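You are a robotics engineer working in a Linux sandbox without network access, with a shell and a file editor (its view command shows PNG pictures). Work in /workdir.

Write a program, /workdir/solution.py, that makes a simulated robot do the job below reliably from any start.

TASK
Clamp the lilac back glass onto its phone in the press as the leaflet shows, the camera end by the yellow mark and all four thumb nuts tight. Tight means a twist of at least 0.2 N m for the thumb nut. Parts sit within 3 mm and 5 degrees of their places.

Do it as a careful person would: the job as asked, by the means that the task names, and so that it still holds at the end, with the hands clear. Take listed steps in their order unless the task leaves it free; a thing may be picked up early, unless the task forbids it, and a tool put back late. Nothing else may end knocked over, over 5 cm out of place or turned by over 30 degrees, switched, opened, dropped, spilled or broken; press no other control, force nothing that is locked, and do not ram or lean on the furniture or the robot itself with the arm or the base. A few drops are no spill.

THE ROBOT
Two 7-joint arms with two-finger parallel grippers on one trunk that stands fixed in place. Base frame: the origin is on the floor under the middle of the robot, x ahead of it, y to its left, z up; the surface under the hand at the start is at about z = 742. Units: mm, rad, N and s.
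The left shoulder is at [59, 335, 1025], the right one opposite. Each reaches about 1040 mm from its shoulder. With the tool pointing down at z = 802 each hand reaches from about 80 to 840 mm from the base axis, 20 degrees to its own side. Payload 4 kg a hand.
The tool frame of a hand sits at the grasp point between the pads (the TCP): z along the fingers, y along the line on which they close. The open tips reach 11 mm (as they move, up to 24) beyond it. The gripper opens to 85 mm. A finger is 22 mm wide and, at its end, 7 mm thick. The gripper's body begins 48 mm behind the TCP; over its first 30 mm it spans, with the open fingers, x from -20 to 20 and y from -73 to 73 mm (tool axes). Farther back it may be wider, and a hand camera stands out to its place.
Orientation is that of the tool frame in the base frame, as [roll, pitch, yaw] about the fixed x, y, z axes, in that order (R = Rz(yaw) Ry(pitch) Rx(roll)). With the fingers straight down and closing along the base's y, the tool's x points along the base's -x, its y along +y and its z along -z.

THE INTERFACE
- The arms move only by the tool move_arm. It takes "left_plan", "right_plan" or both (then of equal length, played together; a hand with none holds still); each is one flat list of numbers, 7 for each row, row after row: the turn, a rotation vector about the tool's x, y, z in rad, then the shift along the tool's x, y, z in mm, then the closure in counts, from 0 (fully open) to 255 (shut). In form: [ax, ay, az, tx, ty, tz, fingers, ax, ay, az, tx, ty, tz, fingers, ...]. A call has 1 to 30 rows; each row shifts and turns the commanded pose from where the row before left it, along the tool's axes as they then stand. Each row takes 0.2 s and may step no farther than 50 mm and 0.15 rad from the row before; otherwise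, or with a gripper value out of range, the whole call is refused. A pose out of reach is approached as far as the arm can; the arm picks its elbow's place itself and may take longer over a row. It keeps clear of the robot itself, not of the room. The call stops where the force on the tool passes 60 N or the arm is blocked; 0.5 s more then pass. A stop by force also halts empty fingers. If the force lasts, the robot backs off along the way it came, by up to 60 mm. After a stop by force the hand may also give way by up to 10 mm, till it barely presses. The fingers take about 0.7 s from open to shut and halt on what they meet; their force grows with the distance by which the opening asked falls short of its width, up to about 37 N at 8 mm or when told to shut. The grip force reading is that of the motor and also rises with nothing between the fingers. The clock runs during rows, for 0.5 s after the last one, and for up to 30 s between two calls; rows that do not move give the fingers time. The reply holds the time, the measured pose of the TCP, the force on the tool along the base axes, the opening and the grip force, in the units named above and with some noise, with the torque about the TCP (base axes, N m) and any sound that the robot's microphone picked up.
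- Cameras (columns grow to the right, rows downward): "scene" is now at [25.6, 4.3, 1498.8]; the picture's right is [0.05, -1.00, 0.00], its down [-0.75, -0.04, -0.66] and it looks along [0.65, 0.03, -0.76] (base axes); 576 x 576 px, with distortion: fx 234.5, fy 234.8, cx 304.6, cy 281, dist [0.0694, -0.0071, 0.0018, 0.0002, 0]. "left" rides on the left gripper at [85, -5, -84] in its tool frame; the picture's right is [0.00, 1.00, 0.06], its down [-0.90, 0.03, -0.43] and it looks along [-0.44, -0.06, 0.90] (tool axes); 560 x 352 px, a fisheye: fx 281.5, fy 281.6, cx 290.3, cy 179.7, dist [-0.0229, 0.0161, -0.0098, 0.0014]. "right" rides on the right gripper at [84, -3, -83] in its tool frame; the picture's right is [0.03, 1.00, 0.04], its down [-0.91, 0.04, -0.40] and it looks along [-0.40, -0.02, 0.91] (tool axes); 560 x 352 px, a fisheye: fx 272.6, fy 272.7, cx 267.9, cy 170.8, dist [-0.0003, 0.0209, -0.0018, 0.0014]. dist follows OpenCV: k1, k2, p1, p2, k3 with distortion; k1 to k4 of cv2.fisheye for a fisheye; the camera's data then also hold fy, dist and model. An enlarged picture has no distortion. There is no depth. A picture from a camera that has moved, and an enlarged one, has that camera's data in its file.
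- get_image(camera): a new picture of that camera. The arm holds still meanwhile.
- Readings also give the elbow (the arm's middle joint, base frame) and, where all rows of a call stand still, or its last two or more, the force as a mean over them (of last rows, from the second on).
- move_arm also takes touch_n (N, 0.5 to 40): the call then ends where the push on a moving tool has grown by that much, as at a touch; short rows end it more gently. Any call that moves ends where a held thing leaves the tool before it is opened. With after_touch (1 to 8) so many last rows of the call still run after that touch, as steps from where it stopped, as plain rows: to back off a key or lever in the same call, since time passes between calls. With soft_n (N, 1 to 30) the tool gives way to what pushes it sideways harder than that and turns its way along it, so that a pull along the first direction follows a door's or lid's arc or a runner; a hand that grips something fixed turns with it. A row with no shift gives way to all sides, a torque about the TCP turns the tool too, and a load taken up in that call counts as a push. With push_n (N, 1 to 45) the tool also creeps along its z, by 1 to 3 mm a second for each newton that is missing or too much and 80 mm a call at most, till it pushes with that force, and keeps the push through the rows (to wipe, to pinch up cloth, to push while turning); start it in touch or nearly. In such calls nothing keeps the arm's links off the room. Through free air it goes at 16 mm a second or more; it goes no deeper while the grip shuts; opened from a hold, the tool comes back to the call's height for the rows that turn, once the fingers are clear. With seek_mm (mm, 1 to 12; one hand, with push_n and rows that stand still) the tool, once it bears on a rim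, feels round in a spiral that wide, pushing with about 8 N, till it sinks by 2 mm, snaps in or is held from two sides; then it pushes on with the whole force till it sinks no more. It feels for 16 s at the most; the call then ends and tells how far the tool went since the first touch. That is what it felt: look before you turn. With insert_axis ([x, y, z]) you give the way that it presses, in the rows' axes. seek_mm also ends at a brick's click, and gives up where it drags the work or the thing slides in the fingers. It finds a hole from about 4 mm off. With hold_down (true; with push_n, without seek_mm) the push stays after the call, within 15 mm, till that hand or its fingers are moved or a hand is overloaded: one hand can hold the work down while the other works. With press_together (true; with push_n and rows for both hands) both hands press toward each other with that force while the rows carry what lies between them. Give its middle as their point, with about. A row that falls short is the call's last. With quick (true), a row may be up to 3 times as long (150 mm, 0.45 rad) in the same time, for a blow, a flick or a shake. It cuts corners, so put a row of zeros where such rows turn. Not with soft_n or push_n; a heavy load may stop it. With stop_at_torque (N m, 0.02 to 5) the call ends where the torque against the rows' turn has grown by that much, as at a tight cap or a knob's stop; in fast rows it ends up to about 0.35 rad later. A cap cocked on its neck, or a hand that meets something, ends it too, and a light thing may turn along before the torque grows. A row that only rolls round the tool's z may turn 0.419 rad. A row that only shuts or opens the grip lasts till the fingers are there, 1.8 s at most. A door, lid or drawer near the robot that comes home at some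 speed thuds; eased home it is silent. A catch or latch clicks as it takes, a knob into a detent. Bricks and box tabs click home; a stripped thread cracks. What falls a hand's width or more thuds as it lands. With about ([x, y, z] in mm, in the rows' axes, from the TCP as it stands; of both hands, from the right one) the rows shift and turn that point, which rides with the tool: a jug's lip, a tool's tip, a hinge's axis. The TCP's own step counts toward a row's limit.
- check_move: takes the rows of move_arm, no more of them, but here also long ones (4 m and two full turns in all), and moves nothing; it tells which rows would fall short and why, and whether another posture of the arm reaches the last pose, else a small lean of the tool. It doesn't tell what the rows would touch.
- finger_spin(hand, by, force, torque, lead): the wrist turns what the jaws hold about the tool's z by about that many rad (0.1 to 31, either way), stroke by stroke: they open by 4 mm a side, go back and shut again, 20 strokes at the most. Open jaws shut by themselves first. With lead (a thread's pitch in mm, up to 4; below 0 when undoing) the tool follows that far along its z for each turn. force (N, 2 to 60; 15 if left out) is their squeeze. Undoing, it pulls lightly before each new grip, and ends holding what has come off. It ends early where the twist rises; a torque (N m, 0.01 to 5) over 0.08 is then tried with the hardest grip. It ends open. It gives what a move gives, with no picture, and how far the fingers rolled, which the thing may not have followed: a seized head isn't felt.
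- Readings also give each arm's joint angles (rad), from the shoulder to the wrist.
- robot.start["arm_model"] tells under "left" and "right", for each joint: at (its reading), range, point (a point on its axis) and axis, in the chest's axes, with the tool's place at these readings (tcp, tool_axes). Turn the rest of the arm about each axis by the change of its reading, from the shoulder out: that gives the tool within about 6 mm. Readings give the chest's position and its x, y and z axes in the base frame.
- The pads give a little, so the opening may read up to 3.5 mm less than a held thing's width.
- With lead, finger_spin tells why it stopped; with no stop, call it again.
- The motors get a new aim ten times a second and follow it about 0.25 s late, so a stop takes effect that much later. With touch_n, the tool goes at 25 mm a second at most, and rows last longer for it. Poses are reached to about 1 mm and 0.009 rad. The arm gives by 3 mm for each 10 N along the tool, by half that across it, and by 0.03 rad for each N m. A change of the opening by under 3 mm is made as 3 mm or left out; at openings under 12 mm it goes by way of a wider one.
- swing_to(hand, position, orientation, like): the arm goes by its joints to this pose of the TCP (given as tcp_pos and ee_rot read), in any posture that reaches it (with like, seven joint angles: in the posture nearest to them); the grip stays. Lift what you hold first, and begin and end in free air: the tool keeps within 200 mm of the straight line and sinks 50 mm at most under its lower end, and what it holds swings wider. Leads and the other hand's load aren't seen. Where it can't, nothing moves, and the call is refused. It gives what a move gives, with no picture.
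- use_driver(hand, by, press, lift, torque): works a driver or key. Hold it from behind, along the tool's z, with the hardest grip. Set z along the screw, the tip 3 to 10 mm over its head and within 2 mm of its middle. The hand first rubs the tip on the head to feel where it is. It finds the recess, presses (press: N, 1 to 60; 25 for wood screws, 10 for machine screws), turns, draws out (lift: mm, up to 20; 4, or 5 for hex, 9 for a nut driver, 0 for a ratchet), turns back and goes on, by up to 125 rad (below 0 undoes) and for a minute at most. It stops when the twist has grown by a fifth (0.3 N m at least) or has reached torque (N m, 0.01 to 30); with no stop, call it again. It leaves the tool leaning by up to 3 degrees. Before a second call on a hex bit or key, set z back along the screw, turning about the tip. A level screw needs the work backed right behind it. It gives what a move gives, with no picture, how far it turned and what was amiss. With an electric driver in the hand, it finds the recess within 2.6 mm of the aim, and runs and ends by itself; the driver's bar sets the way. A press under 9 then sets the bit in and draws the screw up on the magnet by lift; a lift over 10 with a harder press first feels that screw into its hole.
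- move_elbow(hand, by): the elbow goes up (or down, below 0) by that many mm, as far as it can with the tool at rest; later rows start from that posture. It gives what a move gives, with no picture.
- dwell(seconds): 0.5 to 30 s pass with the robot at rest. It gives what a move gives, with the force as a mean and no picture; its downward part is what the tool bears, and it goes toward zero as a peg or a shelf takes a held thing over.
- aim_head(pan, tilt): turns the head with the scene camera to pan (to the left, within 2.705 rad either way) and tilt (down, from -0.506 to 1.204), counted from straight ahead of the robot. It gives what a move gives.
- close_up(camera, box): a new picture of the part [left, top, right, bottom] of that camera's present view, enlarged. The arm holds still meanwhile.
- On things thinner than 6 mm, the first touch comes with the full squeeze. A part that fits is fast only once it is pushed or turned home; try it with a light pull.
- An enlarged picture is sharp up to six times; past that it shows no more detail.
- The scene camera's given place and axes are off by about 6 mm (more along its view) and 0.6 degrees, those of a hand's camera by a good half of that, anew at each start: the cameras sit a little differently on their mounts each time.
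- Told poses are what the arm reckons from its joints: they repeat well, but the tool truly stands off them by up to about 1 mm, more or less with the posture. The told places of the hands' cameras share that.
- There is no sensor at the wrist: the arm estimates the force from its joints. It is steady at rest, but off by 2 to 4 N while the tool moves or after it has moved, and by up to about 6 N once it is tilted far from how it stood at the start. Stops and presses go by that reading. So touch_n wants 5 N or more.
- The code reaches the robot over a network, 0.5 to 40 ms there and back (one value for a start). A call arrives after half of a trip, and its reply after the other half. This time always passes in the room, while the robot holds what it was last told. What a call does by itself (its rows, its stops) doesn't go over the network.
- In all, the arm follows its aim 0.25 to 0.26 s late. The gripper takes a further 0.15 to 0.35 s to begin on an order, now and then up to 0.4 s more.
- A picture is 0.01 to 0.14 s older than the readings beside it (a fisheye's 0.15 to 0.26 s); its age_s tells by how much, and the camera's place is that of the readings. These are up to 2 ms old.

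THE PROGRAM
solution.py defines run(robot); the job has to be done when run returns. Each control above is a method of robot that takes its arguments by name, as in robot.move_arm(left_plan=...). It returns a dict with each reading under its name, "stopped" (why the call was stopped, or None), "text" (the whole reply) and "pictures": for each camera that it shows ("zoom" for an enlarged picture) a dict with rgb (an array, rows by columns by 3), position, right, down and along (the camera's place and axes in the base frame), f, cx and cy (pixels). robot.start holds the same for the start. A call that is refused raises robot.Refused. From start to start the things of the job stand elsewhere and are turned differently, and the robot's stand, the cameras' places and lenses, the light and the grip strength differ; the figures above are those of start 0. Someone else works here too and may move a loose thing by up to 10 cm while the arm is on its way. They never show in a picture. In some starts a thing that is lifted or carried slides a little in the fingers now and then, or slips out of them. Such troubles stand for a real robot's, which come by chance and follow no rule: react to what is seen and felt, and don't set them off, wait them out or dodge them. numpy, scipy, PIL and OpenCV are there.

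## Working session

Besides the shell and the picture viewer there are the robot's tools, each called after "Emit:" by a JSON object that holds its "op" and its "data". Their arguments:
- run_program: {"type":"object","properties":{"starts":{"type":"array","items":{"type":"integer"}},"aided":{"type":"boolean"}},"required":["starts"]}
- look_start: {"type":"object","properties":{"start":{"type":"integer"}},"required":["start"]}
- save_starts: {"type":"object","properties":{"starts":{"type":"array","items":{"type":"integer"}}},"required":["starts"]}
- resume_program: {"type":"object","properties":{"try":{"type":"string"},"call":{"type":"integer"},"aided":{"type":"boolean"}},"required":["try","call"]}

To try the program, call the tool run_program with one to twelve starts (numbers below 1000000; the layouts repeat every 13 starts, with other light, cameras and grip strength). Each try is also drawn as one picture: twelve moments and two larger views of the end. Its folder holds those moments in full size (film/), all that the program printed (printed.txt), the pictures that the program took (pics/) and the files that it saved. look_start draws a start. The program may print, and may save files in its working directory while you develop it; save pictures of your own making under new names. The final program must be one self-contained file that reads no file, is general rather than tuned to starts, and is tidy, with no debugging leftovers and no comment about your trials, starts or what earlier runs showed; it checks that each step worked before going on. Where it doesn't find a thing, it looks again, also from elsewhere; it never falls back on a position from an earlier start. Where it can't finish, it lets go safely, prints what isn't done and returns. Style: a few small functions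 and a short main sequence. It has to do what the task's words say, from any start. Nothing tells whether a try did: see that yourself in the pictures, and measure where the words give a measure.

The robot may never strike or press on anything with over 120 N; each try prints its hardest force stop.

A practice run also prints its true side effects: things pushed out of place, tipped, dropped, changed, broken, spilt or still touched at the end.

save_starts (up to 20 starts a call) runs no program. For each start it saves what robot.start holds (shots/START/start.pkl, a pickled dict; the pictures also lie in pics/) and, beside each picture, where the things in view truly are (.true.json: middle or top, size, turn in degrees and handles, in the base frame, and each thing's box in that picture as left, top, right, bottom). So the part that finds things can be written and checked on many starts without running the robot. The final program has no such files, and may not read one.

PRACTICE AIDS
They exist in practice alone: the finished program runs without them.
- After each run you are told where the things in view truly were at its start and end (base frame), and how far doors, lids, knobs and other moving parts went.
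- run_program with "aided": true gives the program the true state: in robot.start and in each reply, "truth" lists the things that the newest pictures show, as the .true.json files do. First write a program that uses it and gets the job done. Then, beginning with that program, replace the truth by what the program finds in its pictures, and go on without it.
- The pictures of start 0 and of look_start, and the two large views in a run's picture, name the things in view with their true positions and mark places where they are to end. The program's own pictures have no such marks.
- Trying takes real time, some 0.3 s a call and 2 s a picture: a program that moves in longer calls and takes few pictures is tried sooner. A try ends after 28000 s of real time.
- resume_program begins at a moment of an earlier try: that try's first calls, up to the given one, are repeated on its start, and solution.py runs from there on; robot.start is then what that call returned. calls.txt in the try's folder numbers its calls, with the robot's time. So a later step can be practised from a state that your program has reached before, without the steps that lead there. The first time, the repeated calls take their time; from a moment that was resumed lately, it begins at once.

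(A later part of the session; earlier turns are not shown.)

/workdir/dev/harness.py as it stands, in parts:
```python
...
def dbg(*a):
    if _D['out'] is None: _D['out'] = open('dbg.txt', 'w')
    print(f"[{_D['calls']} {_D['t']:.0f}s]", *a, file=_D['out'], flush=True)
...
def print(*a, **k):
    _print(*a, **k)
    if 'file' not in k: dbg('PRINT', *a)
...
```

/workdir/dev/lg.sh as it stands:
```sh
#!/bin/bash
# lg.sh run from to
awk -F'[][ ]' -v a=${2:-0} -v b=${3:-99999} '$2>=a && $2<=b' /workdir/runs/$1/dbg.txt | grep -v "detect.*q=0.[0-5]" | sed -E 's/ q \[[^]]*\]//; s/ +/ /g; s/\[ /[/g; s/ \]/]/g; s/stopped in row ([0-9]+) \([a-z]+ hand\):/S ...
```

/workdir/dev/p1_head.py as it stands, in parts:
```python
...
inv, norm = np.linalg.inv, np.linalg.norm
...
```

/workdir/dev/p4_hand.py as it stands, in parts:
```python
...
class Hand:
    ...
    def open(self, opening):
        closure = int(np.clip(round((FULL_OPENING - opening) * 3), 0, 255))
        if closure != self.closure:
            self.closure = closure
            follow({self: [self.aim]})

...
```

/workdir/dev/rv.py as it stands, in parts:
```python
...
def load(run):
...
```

```bash
cd /workdir; cat > dev/ev.sh <<'EOF'
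#!/bin/bash
# ev.sh run pattern k before [after]: log around the k-th line matching pattern
n=$(grep -E "$2" /workdir/runs/$1/dbg.txt | sed -n "${3}p" | sed -E 's/\[([0-9]+).*/\1/'); echo "--- $1 $2 #$3"; /workdir/dev/lg.sh $1 $((n-$4)) $((n+${5:-0})) 175 | awk '{k=$3 $4; if (k ~ /measure_grip/ && k==p) next; p=k; print}'
EOF
chmod +x dev/ev.sh; dev/ev.sh 017_start1 "go down" 1 3; dev/ev.sh 017_start1 "slipped" 1 2;  dev/ev.sh 017_start1 "slipped" 2 6; dev/ev.sh 017_start1 "slipped" 3 6; dev/ev.sh 017_start3 "go down" 1 3; dev/ev.sh 017_start3 "between" 1 4; dev/ev.sh 017_start4 "between" 1 4
```

```text
--- 017_start1 go down #1
[165 363s] fit#42 measure_grip plain pad [496.7 13. 781.3 -0.1 -2.1 91.7] q=0.97 d [0.7 0.2 -0.2 -0. 0.3 0.1] true [497.0,12.0] 780.0 -88.0 2
[166 364s] l [497. 10.9 800.9] [-179.7 3. -88.8] w 58.1 38.7 F [0.1,0.4,1.5] Tz 0.04 
[167 368s] l [497.3 9.7 793.3] [-179.2 0.3 -88.7] w 58.1 38.1 F [-1.8,-1.4,1.7] Tz 0.03 t9 STOP13 touch
[168 368s] fit#43 measure_grip plain pad [497.3 10.6 773. -0.6 0.1 91.2] q=0.98 d [0.1 0.1 0. -0. 0. -0.] true [497.0,10.0] 773.0 -89.0 1
[168 368s] SEAT plain pad [-0.3 -0.9 13.4 -0.6 0.1 -0.1]
[168 368s] PRINT plain pad: it doesn't go down into its seat
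--- 017_start1 slipped #1
[168 368s] fit#43 measure_grip plain pad [497.3 10.6 773. -0.6 0.1 91.2] q=0.98 d [0.1 0.1 0. -0. 0. -0.] true [497.0,10.0] 773.0 -89.0 1
[168 368s] SEAT plain pad [-0.3 -0.9 13.4 -0.6 0.1 -0.1]
[168 368s] PRINT plain pad: it doesn't go down into its seat
[169 369s] l [497.9 9.5 859.2] [-179.6 0.2 -88.7] w 58.1 38.2 F [-1.3,0.6,1.0] Tz -0.08 
[170 371s] l [691.5 60.4 857.] [179.7 0.3 -92.5] w 48.8 0.1 F [-2.2,-2.6,2.5] Tz -0.11 STOP9 the held thing left the tool; the commanded pose is now the measured one
[170 371s] PRINT plain pad: it slipped out of the fingers
--- 017_start1 slipped #2
[272 536s] l [759.1 318.8 849.8] [179.9 0.1 89.] w 72.5 0.0 F [0.8,-0.5,2.9] Tz 0.0 
[273 536s] fit#76 detect windowed pad [759.3 318.3 759.6 0. 0. -91.] q=0.96 d [0.4 0. -0.4 0. 0. 1.2] true [759.0,319.0] 760.0 89.0 0
[274 537s] l [758.9 317.7 799.7] [179.9 0.1 88.9] w 72.5 0.1 F [-1.1,0.6,2.3] Tz 0.13 
[275 539s] l [758.9 318.9 779.6] [179.9 0.1 88.9] w 72.5 0.1 F [-1.5,-1.7,1.4] Tz 0.09 t9
[276 541s] l [759. 319. 780.] [179.8 0.1 89.] w 58.1 38.1 F [-0.7,-1.2,0.8] Tz 0.07 
[277 542s] l [758.5 318.7 809.3] [-179.9 0.1 89.] w 58.1 38.5 F [-1.2,-0.5,0.4] Tz -0.07 
[278 545s] l [618. 166.3 839.8] [-179.9 -0.1 -6.3] w 46.6 0.0 F [-0.8,-0.8,1.2] Tz -0.04 STOP13 the held thing left the tool; the commanded pose is now the measured one
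[278 545s] PRINT windowed pad: it slipped out of the fingers
--- 017_start1 slipped #3
[292 570s] l [636.6 159. 840.9] [-160.1 -0.4 10.2] w 72.2 0.1 F [-1.2,-1.3,2.5] Tz 0.08 
[293 570s] fit#81 detect windowed pad [631.3 189.1 755.7 -19.6 0.1 -169.7] q=0.99 d [0.2 -0.2 -0.1 -19.6 0.1 0.4] true [632.0,188.0] 746.0 11.0 20
[294 572s] l [633.6 176.3 793.3] [-160.5 -0.1 10.2] w 72.2 0.0 F [-0.2,0.5,2.1] Tz 0.05 
[295 573s] l [632.8 182.9 774.6] [-160.5 -0.1 10.3] w 72.2 0.0 F [-0.3,-1.2,3.2] Tz 0.02 t9
[296 574s] l [633. 182.1 775.3] [-160.5 -0.1 10.2] w 58.1 31.6 F [0.9,-2.3,5.0] Tz 0.03 
[297 576s] l [633.7 174.2 803.5] [-160.5 -0.1 10.2] w 58.1 31.3 F [-1.8,-0.5,1.1] Tz -0.19 
[298 578s] l [567. 105.4 839.2] [-170.1 -0.2 -37.8] w 48.8 0.1 F [-2.8,-1.2,2.8] Tz -0.03 STOP10 the held thing left the tool; the commanded pose is now the measured one
[298 578s] PRINT windowed pad: it slipped out of the fingers
--- 017_start3 go down #1
[133 282s] fit#35 measure_grip plain pad [497.9 10.5 780.9 -0.3 -2.3 91.5] q=0.99 d [0.5 0.1 -0.2 -0. 0.3 -0.] true [497.0,9.0] 778.0 -88.0 3
[134 283s] l [498. 8.2 800.8] [179.5 3.1 -88.5] w 58.1 42.3 F [-0.8,-0.9,-0.2] Tz 0.01 
[135 286s] l [498.4 6.9 795.3] [-179.9 0.2 -88.2] w 58.1 42.3 F [0.1,-0.2,1.0] Tz 0.13 t9 STOP10 touch
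[136 286s] fit#36 measure_grip plain pad [498.4 7.2 775.5 -0.3 0.2 91.7] q=0.99 d [0.1 0.1 -0.1 0.1 -0.1 -0.] true [498.0,6.0] 775.0 -88.0 0
[136 286s] SEAT plain pad [-0.7 -0.8 15.8 -0.3 0.2 0.2]
[136 286s] PRINT plain pad: it doesn't go down into its seat
--- 017_start3 between #1
[214 466s] l [735.7 324.3 848.9] [179.9 0.2 -94.7] w 72.1 0.1 F [-1.1,0.2,0.7] Tz 0.03 
[215 466s] fit#62 detect back glass [735.1 323.7 760.9 0. 0. 85.3] q=0.98 d [-0.3 0.5 0.1 0. 0. 1.2] true [735.0,323.0] 759.0 -95.0 0
[216 468s] l [735.3 323.5 798.6] [179.9 0.2 -94.7] w 72.1 0.0 F [0.5,-0.3,0.5] Tz -0.07 
[217 469s] l [735.7 323.7 778.1] [179.9 0.3 -94.7] w 72.1 0.1 F [-0.8,-0.7,3.9] Tz 0.21 t9
[218 470s] l [736.4 323.6 781.8] [-179.8 0.2 -94.7] w 49.1 0.8 F [-1.4,-0.9,5.3] Tz -0.07 
[218 470s] PRINT back glass: it isn't between the fingers
--- 017_start4 between #1
[189 378s] l [757.6 284.8 850.2] [-179.9 0. -95.5] w 72.4 0.1 F [0.8,0.2,1.7] Tz 0.26 
[190 378s] fit#49 detect back glass [757.5 283.9 762.6 0. 0. 84.4] q=0.98 d [-0.5 0.2 -0.4 0. 0. 0.4] true [757.0,284.0] 762.0 -96.0 0
[191 380s] l [757.9 284.4 799.9] [-179.9 0.1 -95.5] w 72.4 0.1 F [0.8,1.0,1.5] Tz 0.24 
[192 381s] l [757.8 284. 779.9] [-179.9 0.1 -95.5] w 72.4 0.1 F [0.9,0.2,1.3] Tz 0.16 t9
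[193 382s] l [759.2 284.1 783.3] [-179.5 0.1 -95.5] w 49.7 1.2 F [0.9,-0.6,5.1] Tz 0.08 
[193 382s] PRINT back glass: it isn't between the fingers
```

```bash
cd /workdir; cat > dev/slides.py <<'EOF'
import sys,pickle,glob,numpy as np
from scipy.spatial.transform import Rotation as R
np.set_printoptions(suppress=True,precision=1,linewidth=170)
for d in sorted(sum([glob.glob(f'/workdir/runs/{a}*') for a in sys.argv[1:]],[])):
    try: log=pickle.load(open(d+'/log.pkl','rb'))
    except Exception: continue
    best={}
    for e in log:
        if e[0]=='fit' and e[2]['by']=='measure_grip' and (e[1] not in best or e[2]['q']>best[e[1]]['q']+.1): best[e[1]]=e[2]
    out=[]
    for n,f in best.items():
        D=np.linalg.inv(f['guess'])@f['pose'];s=np.r_[D[:3,3],R.from_matrix(D[:3,:3]).as_rotvec(degrees=True)]
        if np.abs(s).max()>1.3 or f['q']<.7: out.append(f"#{n} {f['kind']} {s} q={f['q']:.2f}")
    print(d[-12:],len(best),*out,sep='\n   ' if out else ' ')
EOF
python3 dev/slides.py 016 017; for r in 017_start1 017_start3 017_start4; do dev/lg.sh $r | grep -E "SEAT|CAL|surveyed" ; done; dev/ev.sh 017_start1 "between" 1 4
```

```text
s/016_start0 8
s/016_start1 18
s/017_start1 18
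s/017_start3 15
s/017_start4 12
[50 111s] CAL [-0.1 0.8 -2.6 -0.2 -0.2 -0.1] 743.5763574081338 [496.3 11.1 743.6 0. 0. 91.6]
[50 111s] CAL [-3.6 -0.7 0.8 0.2 -0. 0.] 743.576357408134 [496.3 11.1 743.6 0. 0. 91.6]
[63 163s] CHECKPOINT surveyed 15
[100 246s] SEAT end stop [-0.6 0.2 0.3 0.5 -0.1 0.2]
[121 273s] SEAT end stop [0.1 0.4 0.2 -0.2 0.1 -0.]
[168 368s] SEAT plain pad [-0.3 -0.9 13.4 -0.6 0.1 -0.1]
[202 426s] SEAT plain pad [-2.6 0.3 -0.9 -0.2 -0.7 0.1]
[224 454s] SEAT phone [-0.3 0.4 -0.5 -0.1 0.2 0.1]
[245 482s] SEAT back glass [-0. -0.3 2.4 -0.1 -2.1 -0.3]
[50 114s] CAL [3.2 -0.8 2.1 0.4 0.1 -0.] 743.6763574081339 [495.4 7. 742.7 0. 0. 91.6]
[50 114s] CAL [-0.1 -6.5 -1.3 -0.2 0. -0.1] 742.676357408134 [495.4 7. 742.7 0. 0. 91.6]
[62 165s] CHECKPOINT surveyed 15
[80 201s] SEAT end stop [-0. -0.1 -0.3 0. 0.3 -0.3]
[102 225s] SEAT end stop [-0.3 0. -0.4 -0.1 0.5 0.3]
[136 286s] SEAT plain pad [-0.7 -0.8 15.8 -0.3 0.2 0.2]
[170 344s] SEAT plain pad [-1.4 0.7 -0.3 -0.2 -0.1 -0.]
[209 459s] SEAT phone [0.1 0.8 0.4 0.1 -0. 0.]
[51 116s] CAL [6.7 1. -1.4 -0. 0.3 0.1] 745.6763574081339 [498. 5.1 746.2 0. 0. 89.7]
[51 116s] CAL [3.2 -0.2 0.2 -0.3 -0.1 -0.1] 746.176357408134 [498. 5.1 746.2 0. 0. 89.7]
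[64 168s] CHECKPOINT surveyed 15
[83 208s] SEAT end stop [0.2 -0.3 0.3 -0.1 0.2 -0.]
[115 252s] SEAT end stop [0.4 0.3 0.4 -0.5 0.1 -0.1]
[151 318s] SEAT plain pad [-0.5 -0.6 -0.3 -0. -0.1 0.]
[172 343s] SEAT phone [0. -0.3 -0.4 -0.1 0.1 0.]
--- 017_start1 between #1
[66 186s] l [766.9 215.5 840.8] [180. -0.1 7.7] w 26.6 0.0 F [-2.0,-1.2,2.1] Tz 0.12 
[67 186s] fit#14 detect end stop [765.4 213.6 744. 0. 0. 7.8] q=0.99 d [0.2 0.4 0.5 0. 0. 1.3] true [766.0,214.0] 746.0 -82.0 0
[68 188s] l [765.1 214. 791.3] [180. -0.1 7.7] w 26.6 0.0 F [-0.8,-1.0,3.8] Tz 0.07 
[69 189s] l [765.2 213.8 771.] [180. 0. 7.7] w 26.6 0.0 F [-1.2,-1.8,3.9] Tz 0.13 t9
[70 190s] l [765.2 213.8 771.] [180. 0. 7.7] w 7.8 0.1 F [-0.8,-1.6,4.4] Tz 0.12 
[70 190s] PRINT end stop: it isn't between the fingers
```

```bash
cd /workdir/dev && ls && wc -l p[0-9]_*.py && cat mk.sh && cat p1_head.py p2_parts.py
```

```text
cal1.py
e1.py
e2.py
e3.py
e4.py
e5.py
e6.py
e7.py
e8.py
ed.py
ev.sh
geo1.py
harness.py
layouts.py
lg.sh
lib0.py
mk.sh
mont.py
p1_head.py
p2_parts.py
p3_vision.py
p4_hand.py
p5_job.py
p6_pick.py
p7_put.py
p8_main.py
rv.py
slides.py
vis.py
x0.npy
   80 p1_head.py
   91 p2_parts.py
  196 p3_vision.py
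  159 p4_hand.py
  176 p5_job.py
  139 p6_pick.py
  149 p7_put.py
   28 p8_main.py
 1018 total
#!/bin/bash
cd /workdir/dev
if [ -n "$1" ]; then cat p[0-9]_*.py harness.py $1 > ../solution.py; else cat p[0-9]_*.py > ../solution.py; fi
python3 -m py_compile ../solution.py
"""Clamps the back glass onto its phone in the press, in the order of the leaflet.

Poses are 4 x 4 matrices in the base frame, in mm. A part's frame lies in the middle of its
underside, with x along its length, toward the camera end or the yellow mark.
"""
from dataclasses import dataclass, field

import cv2
import numpy as np
from scipy.optimize import least_squares
from scipy.spatial.transform import Rotation

inv, norm = np.linalg.inv, np.linalg.norm


class Retry(Exception):
    """This attempt at a step has failed, and another may work."""


class GiveUp(Exception):
    """The job can't be finished."""


# ---------------------------------------------------------------- geometry

def shift(x=0.0, y=0.0, z=0.0):
    pose = np.eye(4)
    pose[:3, 3] = x, y, z
    return pose


def turn(x=0.0, y=0.0, z=0.0):
    """The turn by a rotation vector, in degrees."""
    pose = np.eye(4)
    pose[:3, :3] = cv2.Rodrigues(np.radians([x, y, z]))[0]
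    return pose


def nudge(six):
    return shift(*six[:3]) @ turn(*six[3:6])


def rotvec(pose):
    return Rotation.from_matrix(pose[:3, :3]).as_rotvec(degrees=True)


def apply(pose, points):
    return np.asarray(points, float) @ pose[:3, :3].T + pose[:3, 3]


def bearing(vector):
    return np.degrees(np.arctan2(vector[1], vector[0]))


def yaw_of(pose):
    return bearing(pose[:3, 0])


def apart(pose, other):
    """The level distance between two poses."""
    return norm(pose[:2, 3] - other[:2, 3])


def lean(pose):
    return np.degrees(np.arccos(min(1.0, abs(pose[2, 2]))))


def wrap(angle, period=360):
    return (angle + period / 2) % period - period / 2


def upright(place, yaw):
    return shift(*place[:3]) @ turn(z=yaw)


def tool_pose(place, yaw, tilt=0.0):
    """Fingers down and the camera toward yaw; with a tilt the fingertips point that way too."""
    return upright(place, yaw) @ turn(y=-tilt) @ turn(x=180)


# ---------------------------------------------------------------- the parts

def rim(length, width, corner, z, at=(0, 0), wall=0.0, bright=0, hole=False, pitch=3.0):
    """Edge points of a rounded rectangle. A row holds the place, the direction off the face, the
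    height of the wall beneath, and +1 or -1 if the face is surely brighter or darker."""
    corners = np.array([[1, 1], [-1, 1], [-1, -1], [1, -1], [1, 1]]) * (np.array([length, width]) / 2 - corner)
    rows = []
    for side in range(4):
        steps = max(4, int(corner * 1.6 / pitch)) if corner else 0
        for angle in (side + (np.arange(steps) + 0.5) / max(steps, 1)) * np.pi / 2:
            out = np.array([np.cos(angle), np.sin(angle)])
            rows.append([*(corners[side] + corner * out), *out])
        out = np.array([[0, 1], [-1, 0], [0, -1], [1, 0]][side])
        run = corners[side + 1] - corners[side]
        steps = int(norm(run) / pitch)
        rows += [[*(corners[side] + corner * out + run * (k + 0.5) / steps), *out] for k in range(steps)]
    sign = -1 if hole else 1
    return np.array([[x + at[0], y + at[1], z, sign * u, sign * v, 0, wall, bright] for x, y, u, v in rows])


def disc(diameter, z, at=(0, 0), **how):
    return rim(diameter, diameter, diameter / 2, z, at, pitch=1.5, **how)


def mark(corners, z):
    """Edge points of a bright polygon whose corners run anticlockwise."""
    rows = []
    for a, b in zip(np.array(corners), np.roll(corners, -1, axis=0)):
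        u, v = (b - a) / norm(b - a)
        rows += [[*(a + (b - a) * s), z, v, -u, 0, 0, 1] for s in np.linspace(0.12, 0.88, 16)]
    return np.array(rows)


@dataclass(eq=False)
class Kind:
    name: str
    size: tuple         # length, width and height of the body
    period: int         # the turn after which it looks the same; 0 if it is round
    patch: tuple        # x, y and radius of a ring on its face that shows its colour
    colour: tuple       # range of hue in degrees, of saturation, and of brightness against the scene
    edges: np.ndarray


STUDS = [(80, 42), (-80, -42), (80, -42), (-80, 42)]
SIDE_PINS = [(x, y) for x in (30, -45) for y in (33, -33)]
END_PINS = [(x, y) for x in (72, -72) for y in (14, -14)]
BED, STUD_TOP, END_PIN_TOP, KNOB_TOP, KNOB_WIDTH, RACK_HEIGHT, MAT = 16, 60.3, 28, 44, 30, 14, 2

PRESS = Kind("press base", (190, 110, BED), 360, (48, 47.5, 2.5), (20, 70, 0.35, 1, 0.7, 9), np.vstack(
    [rim(190, 110, 6, BED - 0.5, wall=BED - 0.5, pitch=5), mark([(48, 38), (60.2, 52.3), (35.8, 52.3)], BED)]
    + [disc(4, STUD_TOP, at) for at in STUDS] + [disc(3.5, 32, at, bright=1) for at in SIDE_PINS]
    + [disc(2.5, END_PIN_TOP, at, bright=1) for at in END_PINS]))
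STOP = Kind("end stop", (48, 18, 16), 180, (0, 0, 6), (190, 255, 0.25, 1, 0.3, 9), np.vstack(
    [rim(48, 18, 0, 16, wall=16, pitch=1.5)]
    + [disc(5.9, 16, (x, 0), hole=True, bright=1) for x in (14, -14)]))
PAD = Kind("plain pad", (124, 58, 5), 180, (0, 0, 22), (-30, 22, 0.4, 1, 0.4, 9), rim(124, 58, 3, 5, wall=5))
PHONE = Kind("phone", (124, 58, 8), 360, (-6, 0, 14), (-10, 45, 0.25, 1, 0.4, 9), np.vstack(
    [rim(124, 58, 7, 7, wall=6), rim(113, 47, 3, 8.2), disc(38, 8.2, (-6, 0)),
     disc(18, 8.2, (-6, 0), bright=-1), rim(25, 17, 4, 10, (43, -12))]))
GLASS = Kind("back glass", (124, 58, 1), 360, (0, 0, 22), (235, 335, 0.1, 0.7, 0.4, 9), np.vstack(
    [rim(124, 58, 7, 1, wall=1), rim(28, 20, 4, 1, (43, -12), wall=1, hole=True, pitch=2)]))
WINDOW_PAD = Kind("windowed pad", (124, 58, 5), 360, (0, 0, 22), (22, 60, 0.45, 1, 0.6, 9), np.vstack(
    [rim(124, 58, 3, 5, wall=5), rim(28, 20, 4, 5, (43, -12), wall=5, hole=True, pitch=2)]))
PLATE = Kind("pressure plate", (186, 106, 10), 180, (0, 0, 45), (-180, 180, 0, 0.4, 0.4, 9), np.vstack(
    [rim(186, 106, 0, 10, wall=10, pitch=4)] + [disc(7.3, 10, at, hole=True) for at in STUDS]))
SPACER = Kind("spacer", (16, 16, 10), 0, (0, 0, 5.7), (-180, 180, 0, 0.42, 1.0, 9), np.vstack(
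    [disc(16, 10, wall=10), disc(6.9, 10, hole=True)]))
NUT = Kind("thumb nut", (26, 26, 14), 0, (0, 0, 8), (25, 65, 0.3, 1, 0.5, 9), np.vstack(
    [disc(25.2, 14, wall=10.7), disc(5.4, 14, bright=-1)]))

FLAT = (PAD, PHONE, GLASS, WINDOW_PAD)

# The steps of the leaflet: each part with its seat in the frame of the press.
NUT_START, NUT_HOME = 58.6, 54.4
STEPS = ([(STOP, upright((x, 0, BED), 90)) for x in (72, -72)]
         + [(PAD, shift(z=BED)), (PHONE, shift(z=21)), (GLASS, shift(z=29)), (WINDOW_PAD, shift(z=30)),
            (PLATE, shift(z=35))]
         + [(SPACER, shift(*stud, 44.7)) for stud in STUDS] + [(NUT, shift(*stud, NUT_START)) for stud in STUDS])

# How each part is held: its width between the fingers and the height of the fingertips over its underside.
GRIPS = {STOP: (18, 3), PAD: (58, 0.6), PHONE: (58, 1.2), GLASS: (58, -2), WINDOW_PAD: (58, 0.6),
         PLATE: (KNOB_WIDTH, 22), SPACER: (16, 2), NUT: (26.5, 3)}


@dataclass(eq=False)
class Thing:
    kind: Kind
    pose: np.ndarray
    stray: bool = False     # it lies on other things, or askew
```

```bash
cd /workdir/dev && cat p3_vision.py
```

```text
# ---------------------------------------------------------------- seeing

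def sample(image, pixels):
    pixels = pixels.astype(np.float32)
    return cv2.remap(image, pixels[..., 0], pixels[..., 1], cv2.INTER_LINEAR, borderMode=cv2.BORDER_REPLICATE)


def body(kind, pose, grow=0.0):
    """A part as a box: the pose of its middle and its half sizes."""
    return pose @ shift(z=kind.size[2] / 2), np.array(kind.size) / 2 + grow


def camera_pose(picture):
    pose = shift(*picture["position"])
    pose[:3, :3] = np.transpose([picture[axis] for axis in ("right", "down", "along")])
    return pose


class View:
    """A picture without distortion, with its camera's corrected pose and the boxes that block its sight."""

    def __init__(self, picture, correction, boxes):
        self.rgb = np.asarray(picture["rgb"], np.float32)
        self.pose = camera_pose(picture) @ correction
        self.eye, self.f, self.centre = self.pose[:3, 3], picture["f"], np.array([picture["cx"], picture["cy"]])
        self.boxes = boxes

    def project(self, points):
        local = (points - self.eye) @ self.pose[:3, :3]
        return local[..., :2] / np.maximum(local[..., 2:], 1) * self.f + self.centre

    def sees(self, points):
        pixels = self.project(points)
        seen = ((pixels > 4) & (pixels < np.array(self.rgb.shape[1::-1]) - 5)).all(axis=-1)
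        for pose, half in self.boxes:
            eye = apply(inv(pose), self.eye)
            ray = apply(inv(pose), points) - eye + 1e-9
            near, far = (-half - eye) / ray, (half - eye) / ray
            enter, leave = np.minimum(near, far).max(axis=-1), np.maximum(near, far).min(axis=-1)
            seen &= (enter > leave) | (enter > 1) | (leave < 0)
        return seen


def visible_edges(kind, pose, view):
    """The edges in sight. Where a wall shows, its foot is the outline, and its top counts if well apart."""
    edges = kind.edges
    tops, feet = apply(pose, edges[:, :3]), edges.copy()
    feet[:, 2] -= edges[:, 6]
    shows = (edges[:, 6] > 0) & (np.sum((edges[:, 3:6] @ pose[:3, :3].T) * (view.eye - tops), axis=1) > 0)
    pixels, normals, _ = edge_pixels(edges, pose, view)
    clear = np.abs(np.sum((view.project(apply(pose, feet[:, :3])) - pixels) * normals, axis=1)) > 5
    feet[:, 7] = 0
    edges = np.vstack([edges[~shows | clear], feet[shows]])
    weights = np.r_[np.where(shows, 0.6, 1.0)[~shows | clear], np.full(shows.sum(), 0.3)]
    seen = view.sees(apply(pose, edges[:, :3]))
    return edges[seen], weights[seen]


def edge_pixels(edges, pose, view):
    """The pixels of edge points, the normals there, and the pixels per mm."""
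    points = apply(pose, edges[:, :3])
    pixels = view.project(points)
    along = view.project(apply(pose, edges[:, :3] + np.cross([0, 0, 0.1], edges[:, 3:6]))) - pixels
    normals = along[:, ::-1] * [-1, 1] / (norm(along, axis=1, keepdims=True) + 1e-9)
    return pixels, normals, view.f / np.maximum((points - view.eye) @ view.pose[:3, 2], 1)


def match_edges(kind, pose, view, reach):
    """Looks up to reach mm across each edge for a step in colour. Gives the edges, the pixels of the
    steps, their normals in mm per pixel, and weights that are 0 where there is no step."""
    edges, weights = visible_edges(kind, pose, view)
    if not len(edges):
        return edges, np.zeros((0, 2)), np.zeros((0, 2)), weights
    pixels, normals, scale = edge_pixels(edges, pose, view)
    span = np.maximum(reach * scale, 1.5)[:, None]
    offsets = np.arange(-np.ceil(span.max()) - 2, np.ceil(span.max()) + 2.1, 0.5)
    line = pixels[:, None] + offsets[:, None] * normals[:, None]
    aside = normals[:, None, ::-1] * [-1, 1]
    profile = sum(sample(view.rgb, line + k * aside) for k in (-0.8, 0, 0.8)) / 3
    slope = (profile[:, :-4] + profile[:, 1:-3] - profile[:, 3:-1] - profile[:, 4:]) / 3
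    grey = slope.mean(axis=2)
    step = np.hypot(grey, 1.5 * norm(slope - grey[..., None], axis=2)) * (grey * edges[:, 7:] >= 0)
    before, here, after, offsets = step[:, :-2], step[:, 1:-1], step[:, 2:], offsets[3:-3]
    peaks = (here >= before) & (here > after) & (np.abs(offsets) <= span) & (here > 3)
    score = peaks * np.sqrt(here) * np.exp(-(offsets / span) ** 2)
    best = np.arange(len(edges)), score.argmax(axis=1)
    fine = (before - after)[best] / np.minimum((before - 2 * here + after)[best], -1e-6) / 4
    found = pixels + (offsets[best[1]] + np.clip(fine, -0.25, 0.25))[:, None] * normals
    return edges, found, normals / scale[:, None], weights * peaks[best] * np.minimum(here[best] / 12, 1)


def misses(match, pose, view):
    """How far each edge lies from the step that was found for it, in mm."""
    edges, found, normals, _ = match
    return np.sum((view.project(apply(pose, edges[:, :3])) - found) * normals, axis=1)


def agreement(kind, pose, view):
    """The share of the edges in sight that the picture shows where this pose has them."""
    match, weights = match_edges(kind, pose, view, 1.0), visible_edges(kind, pose, view)[1]
    hits = (match[3] > 0) & (np.abs(misses(match, pose, view)) < np.maximum(0.4, 0.8 * norm(match[2], axis=1)))
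    return weights[hits].sum() / max(weights.sum(), 0.15 * len(kind.edges))


def refine(kind, guess, view, spread, reaches=(2.5, 1.5, 1.0, 0.7, 0.7)):
    """The pose that fits the picture best, and how well it does. spread tells how far it is expected
    to be off the guess, in mm along the part's axes and in degrees about them."""
    off = np.zeros(6)
    for reach in reaches:
        match, start = match_edges(kind, guess @ nudge(off * spread), view, reach), off
        error, *others = [misses(match, guess @ nudge((start + probe) * spread), view)
                          for probe in np.eye(7, 6, -1) * 1e-3]
        slopes = (np.transpose(others) - error[:, None]) / 1e-3
        for _ in range(8):
            left = error + slopes @ (off - start)
            weighted = slopes.T * match[3] / (1 + (left / (0.6 * reach)) ** 2) ** 2 / 0.25 ** 2
            off = off - np.linalg.solve(weighted @ slopes + np.eye(6), weighted @ left + off)
    pose = guess @ nudge(off * spread)
    return pose, agreement(kind, pose, view)


def in_sight(kind, pose, view):
    return view.sees(apply(pose, kind.edges[:, :3])).mean() > 0.9


def colour_fits(kind, pose, view):
    x, y, radius = kind.patch
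    ring = apply(pose, disc(2 * radius, kind.size[2], (x, y))[:, :3])
    ring = ring[view.sees(ring)]
    if not len(ring):
        return False
    hue, saturation, value = cv2.cvtColor(sample(view.rgb, view.project(ring)[None]), cv2.COLOR_RGB2HSV)[0].T
    low, high = np.reshape(kind.colour, (3, 2)).T
    seen = np.c_[(hue - low[0]) % 360 + low[0], saturation, value / np.median(view.rgb[::8, ::8].max(axis=2))]
    return np.mean(((seen >= low) & (seen <= high)).all(axis=1)) > 0.6


def search(kind, view, place, radius):
    """Upright poses at the height of place and within radius of it where the picture has the part's
    outline and colour, the likeliest first."""
    top = kind.size[2]
    edges = kind.edges[np.abs(kind.edges[:, 2] - top) < 3]
    cell, arm = np.clip(kind.size[0] / 50, 0.7, 2.5), np.hypot(*kind.size[:2]) / 2
    half, extent = int(arm / cell) + 2, int((radius + arm) / cell)
    rows, columns = np.mgrid[-extent:extent + 1, -extent:extent + 1] * cell
    grid = np.stack([columns, rows, np.full(rows.shape, top)], axis=-1) + place[:3]
    blur = max(0.6, 0.5 * cell * view.f / norm(view.eye - place[:3]))
    flat = sample(cv2.GaussianBlur(view.rgb, (0, 0), blur), view.project(grid))
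    flat = 2 * flat - flat.mean(axis=2, keepdims=True)
    slope = cv2.Sobel(flat, cv2.CV_32F, 1, 0) + 1j * cv2.Sobel(flat, cv2.CV_32F, 0, 1)
    lines = (slope ** 2).sum(axis=2) / ((np.abs(slope) ** 2).sum(axis=2) + 70 ** 2) * view.sees(grid)
    best, best_yaw = np.zeros(rows.shape, np.float32), np.zeros(rows.shape)
    for yaw in np.arange(0, kind.period or 1, np.degrees(1.5 * cell / arm)):
        spin = np.exp(1j * np.radians(yaw))
        at = (edges[:, 0] + 1j * edges[:, 1]) * spin / cell
        stencil = np.zeros((2 * half + 1, 2 * half + 1), np.complex64)
        np.add.at(stencil, (np.rint(at.imag).astype(int) + half, np.rint(at.real).astype(int) + half),
                  ((edges[:, 3] + 1j * edges[:, 4]) * spin) ** 2 / len(edges))
        score = sum(cv2.filter2D(part(lines).astype(np.float32), -1, part(stencil).copy(),
                                 borderType=cv2.BORDER_CONSTANT) for part in (np.real, np.imag))
        best_yaw[score > best] = yaw
        best = np.maximum(best, score)
    peaks = (best == cv2.dilate(best, np.ones((9, 9)))) & (best > 0.3) & (np.hypot(rows, columns) <= radius)
    poses = [upright(grid[at] - [0, 0, top], best_yaw[at])
             for at in sorted(zip(*np.nonzero(peaks)), key=lambda at: -best[at])[:40]]
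    return [pose for pose in poses if colour_fits(kind, pose, view)]


def detect(kind, view, place, radius, depth, rises=(0,), slant=0):
    """All such parts within radius of place, the nearest first. They are sought at these rises over
    place, and may lie about depth off them and lean by about slant."""
    large = kind.size[0] > 100
    spread, reaches = (8, 8, depth, slant, slant, 5 * bool(kind.period)), (6, 5, 4) * bool(slant) + (4, 2.5, 1.5, 1, 0.7)
    fits = [refine(kind, guess, view, spread, reaches if large else reaches[-5:])
            for rise in rises for guess in search(kind, view, place + [0, 0, rise], radius)[:3 if large else 8]]
    found = []
    for pose, score in sorted(fits, key=lambda fit: -fit[1]):
        if score > (0.76 if kind in FLAT else 0.62) and all(apart(pose, other) > kind.size[1] * 0.8 for other in found):
            found.append(pose)
    return sorted(found, key=lambda pose: apart(pose, shift(*place)))


def find_stud(view, top):
    """Where the top of a stud is, within 3.5 mm of the guess: the place at which its flat end, its
    shoulder and its two flanks stand out most."""
    flank = np.cross([0, 0, 1], view.eye - top)
    flanks = [[*(3 * side * flank / norm(flank) - [0, 0, drop]), *(side * flank / norm(flank)), 0, 0]
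              for side in (1, -1) for drop in np.linspace(1, 5, 8)]
    pixels, normals, scale = edge_pixels(np.vstack([disc(4.1, 0), disc(4.1, 0), disc(6, -1), flanks]), shift(*top), view)
    places = top + np.mgrid[-3.5:3.6:0.1, -3.5:3.6:0.1, :1].reshape(3, -1).T
    at = pixels + (view.project(places) - view.project(top))[:, None]
    smooth, across = cv2.GaussianBlur(view.rgb, (0, 0), 1), 0.15 * scale[:, None] * normals
    steps = norm(sample(smooth, at + across) - sample(smooth, at - across), axis=2)
    return places[np.argmax((steps / (steps + 20)).sum(axis=1))]
```

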